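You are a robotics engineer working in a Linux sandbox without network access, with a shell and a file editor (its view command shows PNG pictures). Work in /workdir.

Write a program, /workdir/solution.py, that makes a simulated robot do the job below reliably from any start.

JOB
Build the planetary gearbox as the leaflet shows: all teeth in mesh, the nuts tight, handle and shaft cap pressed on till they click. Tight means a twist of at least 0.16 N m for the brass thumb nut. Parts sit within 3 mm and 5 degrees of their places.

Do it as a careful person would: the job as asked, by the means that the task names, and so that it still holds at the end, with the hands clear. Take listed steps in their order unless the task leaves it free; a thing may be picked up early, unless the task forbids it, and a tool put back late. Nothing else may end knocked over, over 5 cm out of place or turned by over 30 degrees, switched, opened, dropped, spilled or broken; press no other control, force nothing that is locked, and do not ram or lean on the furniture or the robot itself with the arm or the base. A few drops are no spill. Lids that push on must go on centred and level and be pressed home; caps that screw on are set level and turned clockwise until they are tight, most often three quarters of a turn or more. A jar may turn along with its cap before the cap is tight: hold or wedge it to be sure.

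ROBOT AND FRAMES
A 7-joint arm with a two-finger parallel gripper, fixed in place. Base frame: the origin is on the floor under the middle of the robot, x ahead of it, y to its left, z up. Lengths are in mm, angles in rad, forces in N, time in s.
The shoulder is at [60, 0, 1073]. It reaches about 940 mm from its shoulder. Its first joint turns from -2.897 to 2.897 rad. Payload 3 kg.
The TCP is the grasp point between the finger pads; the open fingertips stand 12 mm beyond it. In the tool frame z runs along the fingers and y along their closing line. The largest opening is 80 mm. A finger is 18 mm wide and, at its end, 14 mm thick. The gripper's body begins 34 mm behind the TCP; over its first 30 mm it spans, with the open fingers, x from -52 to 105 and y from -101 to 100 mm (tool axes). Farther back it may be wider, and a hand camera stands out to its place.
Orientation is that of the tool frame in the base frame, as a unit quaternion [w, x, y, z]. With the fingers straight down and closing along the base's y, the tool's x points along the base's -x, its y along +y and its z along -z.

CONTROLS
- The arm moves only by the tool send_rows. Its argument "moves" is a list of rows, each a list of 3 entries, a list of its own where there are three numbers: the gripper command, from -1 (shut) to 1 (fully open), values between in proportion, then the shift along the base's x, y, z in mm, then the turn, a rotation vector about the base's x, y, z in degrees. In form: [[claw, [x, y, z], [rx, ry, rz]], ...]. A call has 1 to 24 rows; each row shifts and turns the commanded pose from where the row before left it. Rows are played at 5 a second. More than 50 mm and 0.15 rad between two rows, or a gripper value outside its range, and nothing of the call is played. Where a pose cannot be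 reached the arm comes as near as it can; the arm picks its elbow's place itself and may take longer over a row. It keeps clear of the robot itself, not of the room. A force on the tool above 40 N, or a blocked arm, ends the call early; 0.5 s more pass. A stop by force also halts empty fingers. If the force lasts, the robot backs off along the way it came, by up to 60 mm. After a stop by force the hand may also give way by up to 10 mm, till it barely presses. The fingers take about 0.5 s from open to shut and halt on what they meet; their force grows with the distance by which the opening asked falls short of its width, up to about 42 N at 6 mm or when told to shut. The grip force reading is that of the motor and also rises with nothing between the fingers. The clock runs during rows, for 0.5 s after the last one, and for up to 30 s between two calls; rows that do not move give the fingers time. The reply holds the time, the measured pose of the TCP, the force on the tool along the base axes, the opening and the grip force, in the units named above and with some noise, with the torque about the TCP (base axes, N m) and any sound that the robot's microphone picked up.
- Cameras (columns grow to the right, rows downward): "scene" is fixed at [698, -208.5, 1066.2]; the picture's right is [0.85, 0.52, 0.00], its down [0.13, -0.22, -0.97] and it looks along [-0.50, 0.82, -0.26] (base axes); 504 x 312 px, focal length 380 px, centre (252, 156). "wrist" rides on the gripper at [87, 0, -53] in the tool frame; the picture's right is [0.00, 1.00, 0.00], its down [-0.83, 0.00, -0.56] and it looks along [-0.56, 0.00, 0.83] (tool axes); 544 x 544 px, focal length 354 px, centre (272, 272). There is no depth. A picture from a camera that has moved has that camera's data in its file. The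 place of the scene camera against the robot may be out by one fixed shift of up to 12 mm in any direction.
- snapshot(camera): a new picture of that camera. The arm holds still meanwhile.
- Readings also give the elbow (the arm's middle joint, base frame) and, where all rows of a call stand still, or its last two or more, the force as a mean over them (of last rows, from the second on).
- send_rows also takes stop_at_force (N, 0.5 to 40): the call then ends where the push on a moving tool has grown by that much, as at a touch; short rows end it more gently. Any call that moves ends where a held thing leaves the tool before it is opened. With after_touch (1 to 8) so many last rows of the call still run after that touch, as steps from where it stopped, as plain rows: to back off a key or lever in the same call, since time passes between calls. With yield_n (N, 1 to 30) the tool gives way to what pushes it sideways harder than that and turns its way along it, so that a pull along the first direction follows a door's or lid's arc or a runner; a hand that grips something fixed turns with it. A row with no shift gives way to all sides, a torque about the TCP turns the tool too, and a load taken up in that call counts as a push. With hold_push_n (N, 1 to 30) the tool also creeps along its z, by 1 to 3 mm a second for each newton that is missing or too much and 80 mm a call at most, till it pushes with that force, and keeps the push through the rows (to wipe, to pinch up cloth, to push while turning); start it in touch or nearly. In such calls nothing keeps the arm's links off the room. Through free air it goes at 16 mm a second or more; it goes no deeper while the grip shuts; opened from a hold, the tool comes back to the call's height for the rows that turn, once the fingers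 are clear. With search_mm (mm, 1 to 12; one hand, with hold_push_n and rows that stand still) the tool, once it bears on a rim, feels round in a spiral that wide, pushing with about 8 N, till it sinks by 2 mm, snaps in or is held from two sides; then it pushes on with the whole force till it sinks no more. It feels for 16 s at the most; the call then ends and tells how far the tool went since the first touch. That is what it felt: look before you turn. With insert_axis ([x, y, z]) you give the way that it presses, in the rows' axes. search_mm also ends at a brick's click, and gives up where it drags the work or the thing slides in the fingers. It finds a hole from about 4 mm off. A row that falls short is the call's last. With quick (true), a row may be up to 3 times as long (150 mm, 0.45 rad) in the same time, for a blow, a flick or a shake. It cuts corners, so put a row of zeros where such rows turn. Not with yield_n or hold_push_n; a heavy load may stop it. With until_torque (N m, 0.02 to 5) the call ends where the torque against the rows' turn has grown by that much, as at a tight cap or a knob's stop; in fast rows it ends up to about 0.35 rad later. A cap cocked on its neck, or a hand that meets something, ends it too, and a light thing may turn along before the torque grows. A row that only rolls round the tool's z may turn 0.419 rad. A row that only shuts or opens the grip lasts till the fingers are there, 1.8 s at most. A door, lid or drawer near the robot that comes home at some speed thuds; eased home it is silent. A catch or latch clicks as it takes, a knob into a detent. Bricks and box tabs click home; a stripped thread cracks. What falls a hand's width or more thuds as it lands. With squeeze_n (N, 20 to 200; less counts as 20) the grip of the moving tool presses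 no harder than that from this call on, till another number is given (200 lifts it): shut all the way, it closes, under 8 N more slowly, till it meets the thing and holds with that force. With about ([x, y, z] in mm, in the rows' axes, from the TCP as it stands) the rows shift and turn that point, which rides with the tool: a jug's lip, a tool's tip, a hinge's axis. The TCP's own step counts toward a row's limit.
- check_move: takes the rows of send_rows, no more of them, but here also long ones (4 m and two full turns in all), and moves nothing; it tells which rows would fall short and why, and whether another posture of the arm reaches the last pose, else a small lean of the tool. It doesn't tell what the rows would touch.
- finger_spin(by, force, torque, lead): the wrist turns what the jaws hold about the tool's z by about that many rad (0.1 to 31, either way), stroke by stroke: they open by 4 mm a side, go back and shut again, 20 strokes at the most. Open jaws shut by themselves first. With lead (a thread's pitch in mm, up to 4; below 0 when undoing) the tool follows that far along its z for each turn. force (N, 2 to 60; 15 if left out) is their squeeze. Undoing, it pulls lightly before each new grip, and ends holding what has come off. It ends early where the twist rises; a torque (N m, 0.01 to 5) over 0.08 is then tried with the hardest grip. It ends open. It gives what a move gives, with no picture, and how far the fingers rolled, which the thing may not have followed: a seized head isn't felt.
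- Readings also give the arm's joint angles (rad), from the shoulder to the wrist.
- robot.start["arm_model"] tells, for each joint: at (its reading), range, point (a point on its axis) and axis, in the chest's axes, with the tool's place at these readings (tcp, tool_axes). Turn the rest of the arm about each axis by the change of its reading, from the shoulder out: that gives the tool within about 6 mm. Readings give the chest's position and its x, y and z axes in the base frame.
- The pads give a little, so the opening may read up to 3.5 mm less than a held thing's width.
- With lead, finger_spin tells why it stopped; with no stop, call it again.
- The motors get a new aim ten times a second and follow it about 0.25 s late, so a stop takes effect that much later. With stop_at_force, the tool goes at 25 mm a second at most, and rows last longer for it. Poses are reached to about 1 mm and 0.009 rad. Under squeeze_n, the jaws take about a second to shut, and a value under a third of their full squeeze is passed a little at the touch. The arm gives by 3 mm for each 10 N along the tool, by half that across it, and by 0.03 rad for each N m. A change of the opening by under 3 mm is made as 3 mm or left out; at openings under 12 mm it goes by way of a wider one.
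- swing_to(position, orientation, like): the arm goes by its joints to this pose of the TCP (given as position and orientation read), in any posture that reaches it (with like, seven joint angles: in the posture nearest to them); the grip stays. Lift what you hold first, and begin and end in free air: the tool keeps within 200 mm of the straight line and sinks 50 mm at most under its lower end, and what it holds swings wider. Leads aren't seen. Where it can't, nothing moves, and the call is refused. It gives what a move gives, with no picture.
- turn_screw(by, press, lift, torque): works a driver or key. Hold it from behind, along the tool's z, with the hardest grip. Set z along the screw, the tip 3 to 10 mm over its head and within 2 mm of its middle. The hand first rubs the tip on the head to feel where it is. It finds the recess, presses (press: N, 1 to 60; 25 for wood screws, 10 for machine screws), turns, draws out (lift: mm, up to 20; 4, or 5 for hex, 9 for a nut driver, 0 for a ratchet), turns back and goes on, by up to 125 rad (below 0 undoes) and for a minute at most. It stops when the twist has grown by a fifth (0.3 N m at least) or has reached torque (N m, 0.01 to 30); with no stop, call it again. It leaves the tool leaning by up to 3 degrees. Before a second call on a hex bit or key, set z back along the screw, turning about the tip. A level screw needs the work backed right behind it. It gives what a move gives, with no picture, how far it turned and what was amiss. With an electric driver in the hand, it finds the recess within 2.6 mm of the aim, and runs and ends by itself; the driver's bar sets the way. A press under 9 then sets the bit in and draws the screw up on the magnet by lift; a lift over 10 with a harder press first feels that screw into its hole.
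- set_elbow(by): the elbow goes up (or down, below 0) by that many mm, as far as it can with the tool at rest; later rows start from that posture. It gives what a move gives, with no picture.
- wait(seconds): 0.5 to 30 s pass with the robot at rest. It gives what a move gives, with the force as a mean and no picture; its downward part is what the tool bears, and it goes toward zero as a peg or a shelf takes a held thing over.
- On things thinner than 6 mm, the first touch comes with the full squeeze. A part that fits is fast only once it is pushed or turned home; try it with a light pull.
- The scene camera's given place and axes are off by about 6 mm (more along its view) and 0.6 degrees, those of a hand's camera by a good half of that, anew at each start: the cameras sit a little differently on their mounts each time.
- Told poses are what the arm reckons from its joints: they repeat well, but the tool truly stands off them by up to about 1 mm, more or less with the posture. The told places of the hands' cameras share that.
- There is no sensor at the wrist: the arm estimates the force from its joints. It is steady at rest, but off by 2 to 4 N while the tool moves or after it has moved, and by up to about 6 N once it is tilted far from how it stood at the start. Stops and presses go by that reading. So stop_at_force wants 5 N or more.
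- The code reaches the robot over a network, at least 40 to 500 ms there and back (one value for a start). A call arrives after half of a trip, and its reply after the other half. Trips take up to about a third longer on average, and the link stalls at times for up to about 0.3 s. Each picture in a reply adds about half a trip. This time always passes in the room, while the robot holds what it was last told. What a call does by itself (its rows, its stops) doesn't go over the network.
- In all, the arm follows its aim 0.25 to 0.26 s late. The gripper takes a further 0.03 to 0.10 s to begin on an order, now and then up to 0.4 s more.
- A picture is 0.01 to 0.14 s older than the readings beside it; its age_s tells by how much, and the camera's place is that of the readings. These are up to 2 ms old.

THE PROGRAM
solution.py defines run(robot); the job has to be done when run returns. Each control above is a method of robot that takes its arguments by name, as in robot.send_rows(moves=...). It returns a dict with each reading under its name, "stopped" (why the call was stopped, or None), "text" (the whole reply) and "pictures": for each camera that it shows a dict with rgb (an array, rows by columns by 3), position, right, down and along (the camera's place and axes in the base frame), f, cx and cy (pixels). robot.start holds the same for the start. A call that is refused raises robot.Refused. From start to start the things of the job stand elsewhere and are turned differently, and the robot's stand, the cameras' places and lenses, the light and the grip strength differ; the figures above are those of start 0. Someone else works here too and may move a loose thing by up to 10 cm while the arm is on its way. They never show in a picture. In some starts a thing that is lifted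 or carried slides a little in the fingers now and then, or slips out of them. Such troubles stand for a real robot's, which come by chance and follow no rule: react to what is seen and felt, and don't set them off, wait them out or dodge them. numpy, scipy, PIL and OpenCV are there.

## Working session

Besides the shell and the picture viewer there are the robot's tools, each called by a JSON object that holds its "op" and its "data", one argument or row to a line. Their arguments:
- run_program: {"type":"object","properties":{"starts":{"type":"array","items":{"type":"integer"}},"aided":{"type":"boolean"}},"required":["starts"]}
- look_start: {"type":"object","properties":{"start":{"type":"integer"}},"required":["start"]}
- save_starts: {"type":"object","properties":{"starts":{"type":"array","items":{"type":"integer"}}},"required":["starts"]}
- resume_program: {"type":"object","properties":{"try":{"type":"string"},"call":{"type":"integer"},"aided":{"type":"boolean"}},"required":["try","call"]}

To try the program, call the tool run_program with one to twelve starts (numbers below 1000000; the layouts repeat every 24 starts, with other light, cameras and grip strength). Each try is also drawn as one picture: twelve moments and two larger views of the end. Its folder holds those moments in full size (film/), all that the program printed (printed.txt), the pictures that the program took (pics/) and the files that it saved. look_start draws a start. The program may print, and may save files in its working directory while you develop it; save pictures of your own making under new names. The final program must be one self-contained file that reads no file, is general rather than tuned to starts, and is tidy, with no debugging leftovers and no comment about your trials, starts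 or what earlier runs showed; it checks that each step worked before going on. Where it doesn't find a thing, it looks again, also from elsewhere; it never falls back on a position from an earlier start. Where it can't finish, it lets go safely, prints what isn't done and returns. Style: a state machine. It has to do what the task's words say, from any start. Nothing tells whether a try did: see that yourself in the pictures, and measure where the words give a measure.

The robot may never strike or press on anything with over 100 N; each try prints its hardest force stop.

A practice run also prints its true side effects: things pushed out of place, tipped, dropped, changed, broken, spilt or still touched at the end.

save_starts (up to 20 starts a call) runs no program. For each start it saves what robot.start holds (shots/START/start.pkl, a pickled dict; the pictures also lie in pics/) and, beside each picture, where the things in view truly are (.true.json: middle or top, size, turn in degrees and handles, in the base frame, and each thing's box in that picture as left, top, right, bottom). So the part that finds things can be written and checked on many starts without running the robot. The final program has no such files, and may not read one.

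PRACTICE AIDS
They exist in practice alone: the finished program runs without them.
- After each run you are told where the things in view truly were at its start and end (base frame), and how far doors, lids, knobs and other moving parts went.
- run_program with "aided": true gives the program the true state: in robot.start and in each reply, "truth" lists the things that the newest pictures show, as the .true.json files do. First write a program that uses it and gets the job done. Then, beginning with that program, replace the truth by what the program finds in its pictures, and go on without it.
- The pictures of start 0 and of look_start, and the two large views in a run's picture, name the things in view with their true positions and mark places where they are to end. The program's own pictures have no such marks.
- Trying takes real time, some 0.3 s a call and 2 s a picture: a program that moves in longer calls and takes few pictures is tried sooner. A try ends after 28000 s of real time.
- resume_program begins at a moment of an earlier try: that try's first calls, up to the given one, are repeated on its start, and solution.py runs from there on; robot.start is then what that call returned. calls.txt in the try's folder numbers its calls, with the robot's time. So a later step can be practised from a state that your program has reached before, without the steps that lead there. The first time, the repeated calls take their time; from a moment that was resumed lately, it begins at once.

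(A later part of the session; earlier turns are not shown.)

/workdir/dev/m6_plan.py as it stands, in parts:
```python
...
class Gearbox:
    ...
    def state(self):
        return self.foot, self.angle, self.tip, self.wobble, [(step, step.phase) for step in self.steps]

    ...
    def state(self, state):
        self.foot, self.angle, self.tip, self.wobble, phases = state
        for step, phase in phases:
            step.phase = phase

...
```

```bash
cd /workdir
awk '{print $1,$2,$3}' mon.txt | sed -n '1~8p' | tr '\n' ';'; echo; sort -k2 -n mon.txt | tail -1; for r in 50 51 28 53 30 31 32 33 34 35; do echo "== $r"; python dev/lg.py 025_start$r | grep -v "appro take carry align\( align\)\? \(lower relea\|start press\|lower spin tight\) retre check$" | grep -v ": sight$\|: tell_$\|: steer <[^>]*>$\|^$\|find_\|inspe withd" | cut -c1-260; done
```

```text
== 50
   0 t0 None: surve
  34 t58 collar: appro searc <it cannot be found>
  60 t137 carrier: appro take carry !DROP searc <it cannot be found>
 394 t830 nut: appro take carry !DROP searc <it cannot be found>
 410 t863 nut: appro take carry !DROP searc <it cannot be found>
 426 t898 nut: appro take carry !DROP searc <it cannot be found>
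 499 t1106 nut: appro <it keeps moving>
 565 t1294 nut: appro take carry set_d <it cannot be held in a>
 698 t1605 handle: appro take carry set_d <it cannot be held in a>
== 51
   0 t0 None: surve
 230 t377 ring: appro take carry align lower back_ <it does not go onto it> align lower relea retre check
 347 t555 sleeve: appro take carry align <its seat keeps moving> align lower back_ <it does not go onto it> align lower relea retre check
== 28
   0 t0 None: surve
 279 t511 planet: appro searc <it cannot be found>
 464 t849 nut: appro take carry align align lower spin tight spin tight retre check
 590 t1059 nut: appro take carry !DROP searc <it cannot be found>
 725 t1330 handle: appro take carry set_d <it cannot be held in a>
== 53
   0 t0 None: surve
 343 t581 bridge: appro take carry !DROP searc <it cannot be found>
 557 t972 crank: appro take carry align lower back_ <it does not go onto it> align <its seat keeps moving> align lower relea retre check
 651 t1137 handle: appro take carry set_d <it cannot be held in a>
== 30
   0 t0 None: surve
== 31
   0 t0 None: surve
 389 t732 nut: appro take searc <it cannot be found>
 642 t1269 handle: appro take carry set_d <it cannot be held in a>
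== 32
   0 t0 None: surve
  52 t112 carrier: appro <the fingers meet somet>
 615 t1201 handle: appro take carry set_d <it cannot be held in a>
== 33
   0 t0 None: surve
 189 t348 ring: appro take carry align lower back_ <it does not go onto it> align lower back_ <it does not go onto it> align lower relea retre check
 314 t567 sleeve: appro take carry align <its seat keeps moving> align lower relea retre check
 338 t617 sleeve: appro searc <it cannot be found>
 346 t634 sleeve: make_ searc <it cannot be found>
 373 t684 sleeve: appro take carry align <its seat keeps moving> align <its seat keeps moving> align lower relea retre check
 556 t1071 crank: appro take carry (thud) !DROP searc <it cannot be found>
 639 t1230 handle: appro take carry set_d <it cannot be held in a>
== 34
   0 t0 None: surve
 597 t1036 handle: appro take carry set_d <it cannot be held in a>
== 35
   0 t0 None: surve
 338 t689 bridge: appro take carry !DROP searc <it cannot be found>
 602 t1231 handle: tell_ searc <it cannot be found>awk: fatal: cannot open file `mon.txt' for reading: No such file or directory
sort: cannot read: mon.txt: No such file or directory
```

```bash
cd /workdir; ls -l --time-style=full-iso runs/025_start*/c*_report.pkl | awk '{print substr($7,1,8)}' | tr '\n' ' '; echo; for r in 50 51 28 53 30 31 32 33 34 35; do echo "== $r"; grep -h "^TWIST" runs/025_start$r/log.txt | sed 's/  */ /g; s/0\././g' | cut -c1-150; grep -o "heard[^|]*" runs/025_start$r/log.txt | sort | uniq -c | tr '\n' ';' | sed 's/  */ /g' | cut -c1-300; echo; done
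```

```text
07:36:22 07:18:46 07:27:23 07:29:00 07:21:40 07:18:52 07:27:50 07:36:50 07:22:28 07:29:54 
== 50
TWIST True [.08 .25 .23 .19 .26 .08 .03 .2 .29 .32]
TWIST True [-.04 .12 .04 .1 -.03 .07 .09 .02 .02 .05 .04 .19 .24]
TWIST True [ .06 -.12 .12 .07 .21]
 2 heard: snap;

== 51
TWIST True [-.09 . .1 .08 -.08 -.06 -.13 -. .11 .16]
TWIST True [ .08 .16 .05 .19 .11 .06 .02 .06 -.01 .09 .01 .15 .22 .3 ]
TWIST True [-.06 -.15 -.13 .16]
 2 heard: snap;

== 28
TWIST True [ .05 .22 .19 .19 .07 .05 .01 -.17 -.07 -.04 .07 .1 ]
TWIST False [.11 .24 .3 .23 .17 .18 .19 .11 .09 .13 .11 .17 .22 .2 .26 .17 .15 .25 .12 .07]
TWIST True [.06 .1 .1 .03 .1 .13 .26 .27 .24 .27 .19 .08 .08 .04 .09 .08 .01 .04 .17 .31]
TWIST True [ .09 -.03 .16 .05 .36]
 2 heard: snap;

== 53
TWIST True [ .04 .18 .21 -.05 -.06 .06 .12 -.01 .04 .17 .19 .07 .05 .07 -.03 .01 .1 .07 .13 .28]
TWIST True [.05 .14 .31]
TWIST True [-.17 -.01 -.06 -.07 -.09 .08 .18]
 2 heard: snap;

== 30
TWIST True [.02 .08 .38]
TWIST True [-.24 .09]
TWIST True [-.02 .04 -.07 -.28 -.1 .05]
 2 heard: snap;

== 31
TWIST True [.13 .16 .3 .38 .5 ]
TWIST True [ .18 .29 .27 .25 .3 .26 .33 .27 .26 .11 .14 .17 -.04 .08 .12 .36]
TWIST True [. .15 .31]
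 2 heard: snap;

== 32
TWIST True [-.22 -.23 -.18 -.03 .06]
TWIST True [-.05 .1 -.13 -.17 -.12 .06 -.05 .06 .18]
TWIST True [ .07 .07 .18 .26 .08 .18 .1 -.01 .02 .02 -.19 -.08 -.19 .02 .02 .17]
 2 heard: snap;

== 33
TWIST True [.03 .06 .15 .03 .17 .28 .34]
TWIST True [-.11 -.02 -.14 -.05 .13]
TWIST True [.03 .31]
 2 heard: snap; 1 heard: thud ;

== 34
TWIST True [-.09 -.02 .18]
TWIST True [-.05 -.15 -.09 -.02 .16]
TWIST True [-.09 -. -.16 -.2 -.11 .05 .2 ]
 2 heard: snap;

== 35
TWIST True [ .05 .25 .03 .02 . .15 .14 .2 .25 .24 .11 .06 -. .03 .18 .11 .09 .13 .26]
TWIST True [-.03 -.07 .01 .06 .15 .27]
TWIST True [-.02 -.01 .06 .24]
 2 heard: snap;
```

View /workdir/runs/025_start50/film.png

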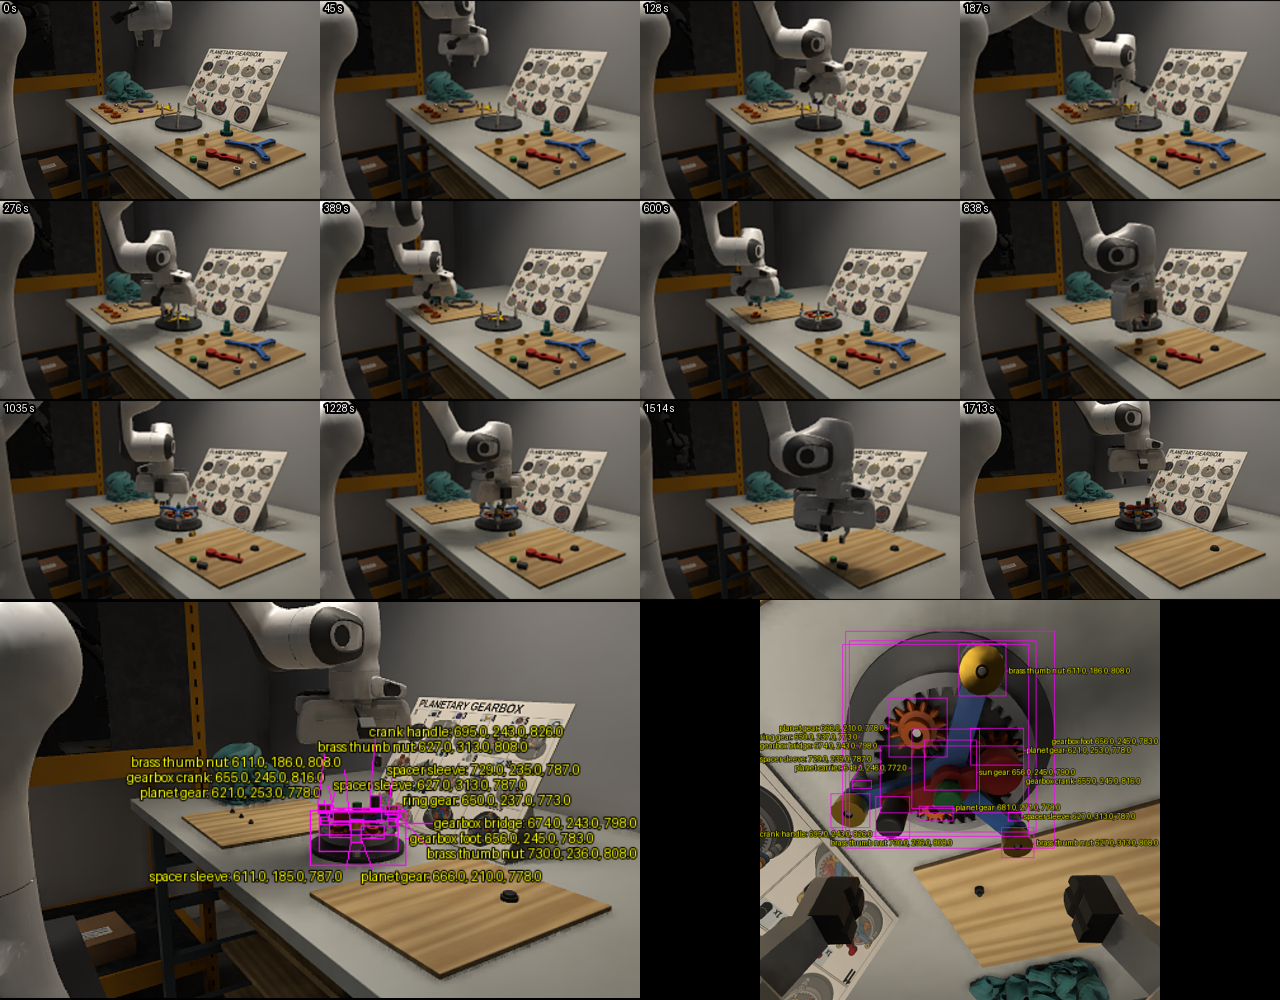

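```bash
cd /workdir; F='s/array//g; s/np\.//g; s/the commanded pose.*//'; python dev/lg.py 025_start50 394 442 -v | grep -v "seen nut\|^BOX\|^SETB" | sed "$F" | cut -c1-200 | tr '\n' '|' | sed 's/|VIEW/ V/g' | tr '|' '\n' | head -48
```

```text
===== choose nut 830.4 call 394
PLAN nut 13 ((2.1), ([483.15, 8.8 , 763.23, -2.19, -0.04, -0.16]))
PLAN nut 13 ((2.1), ([529.7 , 3.48, 763.49, 5. , 0. , 0.05]))
PLAN nut 13 ((2.1), ([431.95, 1.8 , 763.46, -6.29, 0.01, -0.12]))
===== approach nut 830.4 call 394
{} t837.8 p[535.5, 72.5, 808.0] F[-0.5, -1.8, -1.5] gap58.1 q7 1.14  V 96
RESIGHT [ 0.11 -0.53 0.01 0.18 0.18 0. ] 0.59 [0.75]
{} t842.0 p[535.2, 72.5, 808.2] F[-2.1, -3.9, -0.1] gap37.0 q7 -0.06 
{} t843.1 p[538.4, 73.4, 795.3] F[-2.4, -3.0, -2.5] gap37.0 q7 -0.07 
{'stop_at_force': 8} t845.5 p[537.8, 73.1, 767.7] F[-0.5, -2.2, -0.8] gap37.0 q7 -0.10  V 97
DOWN [-0.16 0.05 0.58 0.18 0.33 0. ] 0.57 [537.45 73.93 748.31]
{'stop_at_force': 8} t847.6 p[537.0, 73.5, 763.8] F[-0.5, -2.9, -0.2] gap37.0 q7 -0.10 
===== take nut 847.6 call 401
{} t849.0 p[536.9, 73.7, 763.9] F[-0.4, -2.5, 0.3] gap22.6 q7 -0.09 
{} t850.7 p[537.1, 73.8, 778.3] F[0.3, -2.3, 0.4] gap22.6 q7 -0.09 
===== carry nut 850.7 call 403
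{} t852.9 p[562.2, 113.9, 834.9] F[-0.5, -3.0, -1.8] gap0.0 q7 0.00 stopped in row 4: the held thing left the tool; 
DROPPED
===== search nut 852.9 call 404
{} t855.5 p[532.6, 107.8, 890.6] F[-0.2, -3.8, -0.9] gap79.7 q7 0.83  V 98
{} t860.0 p[522.5, 105.4, 930.2] F[1.0, -2.6, 0.0] gap79.7 q7 -0.53  V 99
{} t863.2 p[453.8, 89.3, 890.0] F[-1.4, -3.3, -1.3] gap79.7 q7 -0.00  V 100
DETECT nut [(([546.35, 85.3 , 748.77]), 0)]
===== choose nut 863.2 call 410
PLAN nut 13 ((2.1), ([529.7 , 3.48, 763.49, 5. , 0. , 0.05]))
PLAN nut 13 ((2.1), ([431.95, 1.8 , 763.46, -6.29, 0.01, -0.12]))
PLAN nut 13 ((2.1), ([493.7 , 9.95, 764.27, -7.01, 0.04, 0.08]))
===== approach nut 863.2 call 410
{} t872.4 p[587.2, 31.4, 811.9] F[1.1, -2.4, 0.4] gap57.8 q7 1.08  V 101
RESIGHT [ 0.09 -0.43 -0.01 0.18 0.05 -0. ] 0.66 [0.76]
{} t876.5 p[587.2, 32.2, 812.0] F[-0.2, -0.7, 0.4] gap36.7 q7 -0.14 
{} t877.7 p[589.5, 31.8, 796.1] F[0.2, -0.5, -1.2] gap36.7 q7 -0.14 
{'stop_at_force': 8} t880.0 p[588.7, 31.3, 768.6] F[0.2, -1.0, 0.0] gap36.7 q7 -0.15  V 102
DOWN [-0.14 0. 0.46 0.17 0.29 -0. ] 0.60 [588.68 32.16 748.45]
{'stop_at_force': 8} t882.1 p[588.7, 32.4, 763.5] F[0.2, -1.1, 0.0] gap36.7 q7 -0.15 
===== take nut 882.1 call 417
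{} t883.5 p[588.7, 32.5, 763.6] F[0.4, -1.1, -0.1] gap22.6 q7 -0.15 
{} t885.3 p[588.8, 32.7, 777.4] F[0.4, -1.6, -2.0] gap22.6 q7 -0.15 
===== carry nut 885.3 call 419
{} t887.9 p[621.0, 138.7, 850.9] F[0.8, -2.0, -2.5] gap0.0 q7 0.00 stopped in row 7: the held thing left the tool; 
DROPPED
===== search nut 887.9 call 420
{} t890.6 p[591.5, 132.5, 890.4] F[-0.1, -1.2, -0.6] gap79.9 q7 0.83  V 103
{} t895.1 p[582.7, 129.6, 930.3] F[-2.6, -4.1, -0.3] gap79.9 q7 -0.54  V 104
{} t898.2 p[514.3, 112.3, 890.3] F[-1.5, -3.9, 0.6] gap79.9 q7 -0.01  V 105
DETECT nut [(([614.93, 102.13, 746.81]), 49)]
===== choose nut 898.2 call 426
PLAN nut 13 ((2.1), ([431.95, 1.8 , 763.46, -6.29, 0.01, -0.12]))
```

```bash
cd /workdir; F='s/array//g; s/np\.//g; s/the commanded pose.*//; s/stopped in row \(.*\): the force on the tool changed by as much as was asked/STOP \1/'; python dev/lg.py 025_start33 198 240 | sed "$F" | cut -c1-190 | tr '\n' '|' | sed 's/|VIEW/ V/g' | tr '|' '\n' | head -60
```

```text
===== align ring 368.4 call 198 V 48
BOX [-0.23 0.14 -0.24 -0. -0. -0.18 0.3 -0.64 -0.37] [0.63 0. 0.56 0. 0.41 0.56] angle 54.7 tip [-0.77 -0.62 0. ]
HELD [ 0.83 -0.19 0.15 0.05 -0.24 -0.82] 0.55
SLID 0.7 [ 0.87 -0.25 0.09 0.1 -0.2 -0.48] 0.54
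OFFSET [-0.54 -0.06 67.15 0.02 -0.34 1.15] drop 10.58
AIMED [-0.24 0.04 52.35 -0.38 0.07 0.23]
===== lower ring 370.5 call 200
{'stop_at_force': 12} t374.7 p[525.6, 543.8, 815.8] F[-1.3, -2.3, 1.5] gap13.4 q7 0.30 STOP 6; 
{'stop_at_force': 12} t378.0 p[526.1, 543.8, 816.5] F[0.3, -2.0, 1.3] gap13.4 q7 0.29 STOP 4; 
===== back_off ring 378.0 call 205
SETBACK it does not go onto its seat
===== align ring 379.7 call 206 V 49
BOX [-0.05 0.1 -0.13 -0. -0.01 -0.02 0.38 0.45 -0.08] [0.59 0.01 0.49 0. 0.44 0.47] angle 55.1 tip [-0.32 -0.69 0. ]
HELD [ 1.44 -0.22 -0.44 -0.32 0.45 -1.07] 0.54
SLID 0.7 [ 1.38 -0.22 -0.39 -0.28 0.41 -1.03] 0.55
OFFSET [-0.04 0.23 54.87 -0.2 1.18 0.2 ] drop 11.08
AIMED [ 0.16 0.33 51.67 -0.07 -0.23 0.24]
===== lower ring 381.6 call 208
{'stop_at_force': 12} t386.0 p[525.8, 544.0, 815.6] F[-1.7, -1.6, 1.6] gap13.4 q7 0.31 STOP 7; 
{'stop_at_force': 12} t389.4 p[526.0, 544.3, 816.5] F[-0.7, -1.2, 2.9] gap13.4 q7 0.31 STOP 4; 
===== back_off ring 389.4 call 213
SETBACK it does not go onto its seat
===== align ring 391.1 call 214 V 50
BOX [ 0.04 -0.1 -0.21 -0. -0.01 0. -0. 0.03 0.06] [0.62 0. 0.5 0. 0.41 0.47] angle 55.1 tip [-0.29 -0.63 0. ]
HELD [ 1.57 -0.17 -0.56 -0.45 0.48 -1.31] 0.54
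SLID 0.7 [ 1.06 -0.44 -0.21 -0.16 0.48 -0.73] 0.44
OFFSET [ 0.29 0.21 54.76 0.02 0.1 0.31] drop 11.21
AIMED [ 0.09 0.51 47.96 0.05 -0.01 0.41]
===== lower ring 395.6 call 219
{'stop_at_force': 12} t399.3 p[525.6, 543.7, 815.7] F[-0.8, -1.1, 2.5] gap13.4 q7 0.32 STOP 6; 
===== release ring 403.5 call 224
===== retreat ring 404.9 call 225
===== check ring 408.1 call 227 V 51
BOX [ 0.19 0.05 -0.4 -0. -0. 0.23 -0.46 0.25 0.43] [0.63 0. 0.53 0.4 0.32 0.55] angle 54.7 tip [-0.05 -0.2 0. ]
ON SEAT [-0.35 -0.2 0.67 0.26 -0.22 0.03] 0.51
===== choose planet 408.1 call 228
PLAN planet 13 ((13.7), ([813.85, 86.32, 775.29, 17.02, -3.43, -12.98]))
PLAN planet 13 ((0.5), ([659.08, 80.81, 775.26, -2.41, 0.13, -0. ]))
PLAN planet 13 ((0.6), ([724.77, 87.71, 775.52, 9.66, -0.03, -0.01]))
===== approach planet 408.1 call 228 V 52
RESIGHT [-0. -0.45 0.17 0.15 -0.16 -0.23] 0.49 [0.56] V 53
DOWN [-0.06 -0.5 0.32 0.34 -0.19 -0.34] 0.44 [165.2 650.12 749.08]
===== take planet 421.3 call 234
===== carry planet 423.9 call 236
===== align planet 427.9 call 237 V 54
BOX [-0.01 -0.05 -0.1 0.01 0. -0.09 0.22 0.38 -1.09] [0.69 0. 0.42 0.37 0.44 0.64 0.34] angle 54.9 tip [ 0.33 -1.29 0. ]
BOX [ 0.02 -0.08 -0.09 0.01 0.01 -0.1 0.2 0.36 -1.09] [0.68 0. 0.43 0.38 0.44 0.63 0.31] angle 54.9 tip [ 0.36 -1.09 0. ]
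HELD [ 0.29 0.03 1.13 -0.23 1.24 -0.15] 0.57
SLID 0.7 [ 0.02 0.04 1.18 -0.26 0.16 -0.12] 0.58
OFFSET [ 0.05 0.84 65.94 -1.3 -0.61 0.6 ] drop 0.0
```

```bash
cd /workdir; F='s/array//g; s/np\.//g; s/the commanded pose.*//; s/stopped in row \(.*\): the force on the tool changed by as much as was asked/STOP \1/'; L(){ python dev/lg.py "$@" | grep -v "^BOX\|^SETB" | sed "$F" | cut -c1-170 | tr '\n' '|' | sed 's/|VIEW/ V/g' | tr '|' '\n'; }; L 025_start33 322 395 | grep -v "===== \(take\|carry\|release\|retreat\|lower\|check\)"| head -70; echo; L 025_start51 355 372 | head -24
```

```text
===== align sleeve 595.3 call 324 V 73
HELD [ 0.04 0.05 0.13 0.01 -2.82 0. ] 0.51
SLID 0.7 [-0.28 0.07 0.35 -0.24 -3.13 -0. ] 0.51
SLID 8.4 [ 0.64 -0.03 -0.51 0.1 -3.61 0. ] 0.53
OFFSET [ 0.27 1.21 54.83 2.31 3.28 -134.95] drop 0.0
===== align sleeve 601.4 call 326 V 74
HELD [-0.19 0.03 0.73 0.1 -1.4 0. ] 0.62
OFFSET [-0.44 0.2 54.05 0.6 -0.93 -0.05] drop 0.0
AIMED [-0.04 -0. 35.95 -0.03 0.09 -0.18]
{'stop_at_force': 12} t608.5 p[542.9, 643.3, 815.6] F[-1.1, -1.8, 3.7] gap15.0 q7 -2.60 STOP 7; 
ON SEAT [-0.13 0.46 -0.19 -0.19 -2.14 -0. ] 0.78
===== choose sleeve 617.0 call 338
PLAN sleeve 13 ((0.7), ([668.79, 42.8 , 763.23, 29.38, 0.17, -0.07]))
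PLAN sleeve 13 ((0.7), ([644.17, 37.35, 762.71, -33.38, -0.12, -0.06]))
===== approach sleeve 617.0 call 338 V 76
RESIGHT [ 0.27 0.12 0.07 -0.23 0.03 0. ] 0.33 [0.07]
===== search sleeve 621.9 call 340 V 77 V 78 V 79
 seen sleeve [550.71 454.43 760.27] 0.58 (([550.46, 454.27, 748.7 ]), 0, True_)
 seen sleeve [536.71 452.43 784.27] 0.45 (([546.72, 450.22, 755.15]), 0, True_)
 seen sleeve [616.71 540.43 796.27] 0.36 (([624.46, 536.77, 789.11]), 38, False_)
 seen sleeve [604.71 532.43 808.27] 0.29 (([612.96, 525.88, 801.57]), 38, False_)
 seen sleeve [424.71 598.43 760.27] 0.74 (([421.97, 609.76, 757.25]), 90, True_)
DETECT sleeve [(([421.97, 609.76, 757.25]), 90)]
===== choose sleeve 634.1 call 346
PLAN sleeve 13 None
PLAN sleeve 7 None
===== make_way sleeve 634.1 call 346
===== search sleeve 634.1 call 346 V 80 V 81 V 82
 seen sleeve [551.07 452.85 760.27] 0.56 (([550.58, 454.35, 748.24]), 0, True_)
 seen sleeve [493.07 752.85 820.27] 0.33 (([492.2 , 746.59, 830.73]), 17, False_)
 seen sleeve [525.07 462.85 808.27] 0.14 (([523.62, 462. , 801.42]), 0, False_)
 seen sleeve [455.07 704.85 820.27] 0.17 (([459.6 , 698.21, 824.85]), 90, False_)
 seen sleeve [455.07 688.85 808.27] 0.09 (([460.23, 687.08, 815.89]), 0, False_)
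 seen sleeve [531.07 692.85 808.27] 0.15 (([527.88, 706.67, 792.66]), 62, False_)
 seen sleeve [475.07 724.85 820.27] 0.34 (([477.83, 712.25, 817.94]), 0, False_)
DETECT sleeve [(([550.58, 454.35, 748.24]), 0)]
===== choose sleeve 648.9 call 352
PLAN sleeve 13 ((0.7), ([644.17, 37.35, 762.71, -33.38, -0.12, -0.06]))
PLAN sleeve 13 ((0.6), ([668.68, 42.81, 763.24, 25.48, -0.18, 0.09]))
===== approach sleeve 648.9 call 352 V 83
RESIGHT [ 0.61 -0.05 -1.12 -0.01 -0.07 0. ] 0.55 [0.28] V 84
DOWN [ 0.02 0.03 -0.2 -0.12 -0.3 0. ] 0.47 [550.6 454.38 748.03]
===== align sleeve 671.1 call 362 V 85
HELD [-0.37 0.07 0.56 -0. -1.78 0. ] 0.65
OFFSET [-1.11 0.32 53.57 1.81 -0.51 0.46] drop 0.0
AIMED [ 0.59 0.42 34.57 0.11 0.35 -0.05]
ON SEAT [-0.02 -0.14 0.37 2.37 -0.25 0. ] 0.52
===== choose sleeve 684.1 call 373
PLAN sleeve 13 ((0.8), ([644.17, 37.35, 762.71, -33.38, -0.12, -0.06]))
===== approach sleeve 684.1 call 373 V 87
RESIGHT [-0.1 0.28 0.18 -0.06 0.12 -0. ] 0.54 [0.25] V 88
DOWN [-0.19 -0.27 0.29 0.09 -0.59 -0. ] 0.47 [571.91 390.54 748. ]
===== align sleeve 702.1 call 383 V 89
HELD [ 0.03 0.35 -0.8 0.61 -3.06 0. ] 0.42
SLID 0.7 [ 3.02 -0.01 -5.7 -1.96 30.44 -0.53] 0.62
OFFSET [ -0.02 1.54 58.27 -24.98 18.21 -24.86] drop 6.21
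===== align sleeve 706.0 call 385 V 90
HELD [ 0.02 -0.05 0.36 0.08 0.32 -0. ] 0.21
SLID 0.7 [ -3.37 0.19 6.06 -0.16 -30.92 0.04] 0.55
OFFSET [ -1.15 -2.42 48.19 28.99 -10.62 4.48] drop 0.0
===== align sleeve 709.4 call 387 V 91
HELD [-0.17 0.07 0.13 0.49 -0.37 0. ] 0.60
OFFSET [-1.33 -0.33 52.95 -0. -0.55 0.26] drop 0.0
AIMED [-0.33 0.57 34.05 -0.25 0.24 -0.16]

===== carry sleeve 571.9 call 356
===== align sleeve 575.4 call 357 V 80
HELD [-0.42 -0.07 0.47 0.2 -1.14 0. ] 0.71
OFFSET [ -0.4 0.29 53.23 1.27 0.87 -149.87] drop 0.0
===== align sleeve 581.1 call 359 V 81
HELD [-0.42 -0.06 0.42 -0.05 -1.05 0. ] 0.69
OFFSET [ 0.24 -0.13 53.74 0.06 -0.25 -0.19] drop 0.0
AIMED [ 0.34 -0.03 39.44 0.08 -0.37 0.28]
===== lower sleeve 582.5 call 361
{'stop_at_force': 12} t586.9 p[559.3, 627.1, 814.5] F[0.3, -0.2, 0.4] gap14.7 q7 -2.54 STOP 7; 
{'stop_at_force': 12} t590.7 p[558.8, 627.3, 801.4] F[0.9, -1.2, 0.6] gap14.5 q7 -2.54 STOP 8; 
===== back_off sleeve 590.7 call 366
===== align sleeve 592.9 call 367 V 82
HELD [-0.4 -0.11 -0.5 0.21 -2.78 -0. ] 0.64
OFFSET [ 0.48 0.2 42.16 -0.61 1.39 0.18] drop 0.0
AIMED [ 0.18 0.2 36.46 0.12 0.14 -0.18]
===== lower sleeve 595.0 call 370
```

```bash
cd /workdir; F='s/array//g; s/np\.//g; s/the commanded pose.*//; s/stopped in row \(.*\): the force on the tool changed by as much as was asked/STOP \1/'; L(){ python dev/lg.py "$@" | grep -v "^SETB\|seen .* 0\.[0-2]" | sed "$F" | cut -c1-170 | tr '\n' '|' | sed 's/|VIEW/ V/g' | tr '|' '\n'; }; L 025_start31 389 400 -v | head -22; echo;  L 025_start35 602 616 | head -14; echo; L 025_start53 565 600 | head -42; echo; L 025_start32 52 60 -v | head -14
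```

```text
===== choose nut 732.0 call 389
PLAN nut 13 ((2.1), ([571.35, 48.82, 763.09, -1.91, -0.01, -0.03]))
PLAN nut 13 ((2.2), ([597.09, 43.36, 763.69, 0.81, -0.17, 0.22]))
PLAN nut 13 ((2.2), ([641.96, 42.42, 762.79, 3.5 , -0.01, 0.08]))
===== approach nut 732.0 call 389
{} t740.1 p[435.7, 430.3, 810.0] F[-0.8, 0.7, 1.0] gap58.1 q7 1.33  V 89
RESIGHT [ 0.31 -0.33 0.32 0.02 0.05 0. ] 0.73 [0.74]
{} t744.0 p[435.9, 430.4, 810.3] F[0.6, -0.6, -0.1] gap37.0 q7 0.11 
{} t745.0 p[436.2, 429.9, 795.6] F[-1.9, 1.5, 2.4] gap37.0 q7 0.10 
{'stop_at_force': 8} t747.2 p[437.2, 429.4, 767.8] F[-2.1, 0.4, 0.8] gap37.0 q7 0.10  V 90
DOWN [ 0.02 -0.14 0.71 0.11 0.13 0. ] 0.38 [436.39 429.81 748.3 ]
{'stop_at_force': 8} t748.9 p[436.6, 430.2, 764.3] F[-1.6, 0.3, 1.0] gap37.0 q7 0.10 
===== take nut 748.9 call 396
{} t750.0 p[436.6, 430.1, 764.3] F[-1.7, 0.5, 1.1] gap0.0 q7 0.10 
{} t751.2 p[436.6, 430.1, 764.3] F[-1.6, 0.4, 1.1] gap37.0 q7 0.10 
{} t752.4 p[436.1, 429.3, 803.6] F[-1.4, 1.2, 0.0] gap37.0 q7 0.09 
===== search nut 752.4 call 399
{} t754.9 p[416.1, 408.2, 888.4] F[0.1, 1.5, 0.5] gap79.9 q7 0.88  V 91
{} t759.0 p[409.3, 400.6, 929.6] F[0.1, -1.6, 0.0] gap79.9 q7 -0.50  V 92
{} t761.6 p[363.4, 347.9, 889.3] F[-2.0, 0.6, 2.1] gap79.9 q7 0.03  V 93
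BOX [-0.31 0.61 0.21 -0. -0.01 0.14 0. 0. 0. ] [0.71 0. 0.62 0.33 0.43 0.71 0.71] angle 60.6 tip [0. 0. 0.]
 seen nut [420.4 379.79 759.47] 0.66 (([419.51, 379.07, 748.4 ]), 0, True_)

===== choose handle 1230.7 call 602
PLAN handle 13 ((0.5), ([528.59, 28.21, 769.08, 7.35, -0.02, 0.06]))
===== tell_ends handle 1230.7 call 602 V 119
RESIGHT [ 0.39 5.81 0.32 0.03 -0.05 0. ] 0.03 [0.]
===== search handle 1236.0 call 604 V 120 V 121 V 122
BOX [ 0.44 0.32 0.03 -0. 0. 0.39 0. 0. 0. 0. 0. 0. 0. 0. 0. ] [0.54 0. 0.75 0. 0. 0.18 0.64 0. 0. 0.57 0. 0. ] angle 69.4 tip [0. 0. 0.]
 seen handle [475.81 315.84 772.14] 0.77 (([476.3 , 316.34, 746.14]), 0, True_)
DETECT handle [(([476.3 , 316.34, 746.14]), 0)]
===== choose handle 1246.5 call 610
PLAN handle 13 ((0.4), ([522.94, 37.23, 767.14, -2.9 , -0.05, 0.22]))
===== tell_ends handle 1246.5 call 610 V 123
RESIGHT [-0.29 -0.37 2.73 -0. 0.33 -0. ] 0.43 [0.66]
===== choose handle 1251.6 call 612
PLAN handle 13 ((0.4), ([522.59, 37.21, 769.87, -2.88, 0.15, 0.49]))

===== carry crank 985.4 call 565
===== align crank 989.8 call 566 V 109
BOX [ 0.3 0.29 0.33 -0. -0.01 -0.01 0. 0. 0. ] [0.74 0. 0.42 0.16 0.33 0. 0.61 0.76 0.77 0.8 ] angle 68.3 tip [0. 0. 0.]
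HELD [-0.71 0.09 0.48 -0.01 -0.26 -0.31] 0.63
OFFSET [-0.02 -1.58 27.76 0.25 -0.03 0.18] drop 0.0
AIMED [ 0.48 0.12 17.76 0.25 -0.03 -0.34]
===== lower crank 991.4 call 568
{'stop_at_force': 8} t993.8 p[400.9, 561.2, 829.7] F[0.4, 0.6, 2.4] gap26.9 q7 0.20 STOP 8; 
{'stop_at_force': 9} t995.1 p[401.1, 561.7, 829.8] F[0.0, 0.9, 2.0] gap26.9 q7 0.19 STOP 4; 
{'stop_at_force': 9} t998.2 p[400.6, 561.2, 828.6] F[1.2, -0.2, 0.9] gap26.9 q7 0.19 STOP 5; 
{'stop_at_force': 9} t1001.4 p[400.3, 561.1, 827.4] F[0.3, -0.4, -0.1] gap26.5 q7 0.11 STOP 5; 
{'stop_at_force': 9} t1004.6 p[400.8, 561.1, 826.3] F[0.9, -0.9, 1.4] gap26.5 q7 0.27 STOP 4; 
{'stop_at_force': 9} t1007.9 p[401.2, 561.6, 827.9] F[0.4, -2.3, 0.3] gap26.9 q7 0.04 STOP 4; 
{'stop_at_force': 9} t1011.7 p[400.9, 561.0, 827.9] F[-0.1, 0.5, 0.5] gap26.9 q7 0.34 STOP 4; 
{'stop_at_force': 9} t1015.5 p[400.7, 561.8, 828.0] F[-0.3, 1.3, 2.3] gap26.9 q7 -0.06 STOP 4; 
{'stop_at_force': 9} t1019.6 p[400.4, 561.0, 827.8] F[-0.3, 0.0, 1.5] gap26.9 q7 0.44 STOP 5; 
{'stop_at_force': 9} t1024.0 p[400.8, 561.7, 828.6] F[-1.0, 2.5, 1.8] gap26.9 q7 -0.15 STOP 4; 
{'stop_at_force': 9} t1028.6 p[401.2, 561.7, 828.0] F[0.5, -0.8, 0.6] gap26.9 q7 0.53 STOP 4; 
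{'stop_at_force': 9} t1033.3 p[400.6, 561.8, 828.4] F[-0.2, 1.1, 2.5] gap26.9 q7 -0.24 STOP 4; 
{'stop_at_force': 9} t1038.2 p[400.9, 561.8, 828.1] F[0.6, -1.3, 2.3] gap26.9 q7 0.63 STOP 4; 

===== choose carrier 112.2 call 52
PLAN carrier 13 ((11.2), ([651.52, 70.07, 760.54, 31.91, -0.01, -0.19]))
===== approach carrier 112.2 call 52
{} t120.2 p[282.2, 614.7, 807.4] F[0.2, 1.5, 1.1] gap49.8 q7 -0.64  V 21
RESIGHT [-0.06 -0.45 0.39 -0.13 0.08 0.01] 0.79 [0.91]
{} t122.3 p[282.7, 611.3, 792.4] F[-2.0, 1.7, 0.9] gap28.8 q7 -0.65 
{'stop_at_force': 8} t124.8 p[282.0, 612.4, 770.9] F[-0.2, -0.7, 1.0] gap28.6 q7 -0.65 STOP 7; 
{} t126.0 p[281.8, 612.4, 811.4] F[-0.1, 0.9, -2.2] gap28.8 q7 -0.64 
===== choose carrier 126.0 call 57
PLAN carrier 13 ((12.4), ([599.43, 69.98, 761.97, -27.98, -3.74, -7.11]))
===== approach carrier 126.0 call 57
{} t133.3 p[264.8, 562.2, 809.5] F[0.0, -0.3, -0.1] gap49.8 q7 0.29  V 22
RESIGHT [-0.13 0.5 -0.08 0.1 -0.21 0. ] 0.81 [0.86]
{} t135.4 p[265.1, 563.9, 794.1] F[-1.0, 1.8, -0.6] gap28.8 q7 0.29 
```

```bash
cd /workdir; ls; ls dev; wc -l dev/m*.py
```

```text
dev
dev_bak021
dev_bak023
dev_bak024
dev_bak025
pics
runs
shots
solution.py
start0
b1.py
b2.py
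build.py
cal0.pkl
ck.py
colstat.py
core.py
devhead.py
dt.py
ed.py
fit0.pkl
label.py
labels.pkl
lg.py
lib0.py
m1_geometry.py
m2_shape.py
m3_parts.py
m4_vision.py
m4b_search.py
m4c_clutter.py
m5_arm.py
m6_plan.py
m7_job.py
mon.sh
mont.py
rv.py
shapefit.py
t1.py
t10.py
t11.py
t12.py
t13.py
t14.py
t15.py
t16.py
t17.py
t18.py
t19.py
t2.py
t3.py
t4.py
t5.py
t6.py
t7.py
t8.py
t9.py
tw.py
x1.py
x2.py
x3.py
x4.py
x5.py
x6.py
x7.py
x8.py
x9.py
   101 dev/m1_geometry.py
   124 dev/m2_shape.py
   162 dev/m3_parts.py
   288 dev/m4_vision.py
   144 dev/m4b_search.py
    92 dev/m4c_clutter.py
   144 dev/m5_arm.py
   280 dev/m6_plan.py
  1051 dev/m7_job.py
     6 dev/mont.py
  2392 total
```

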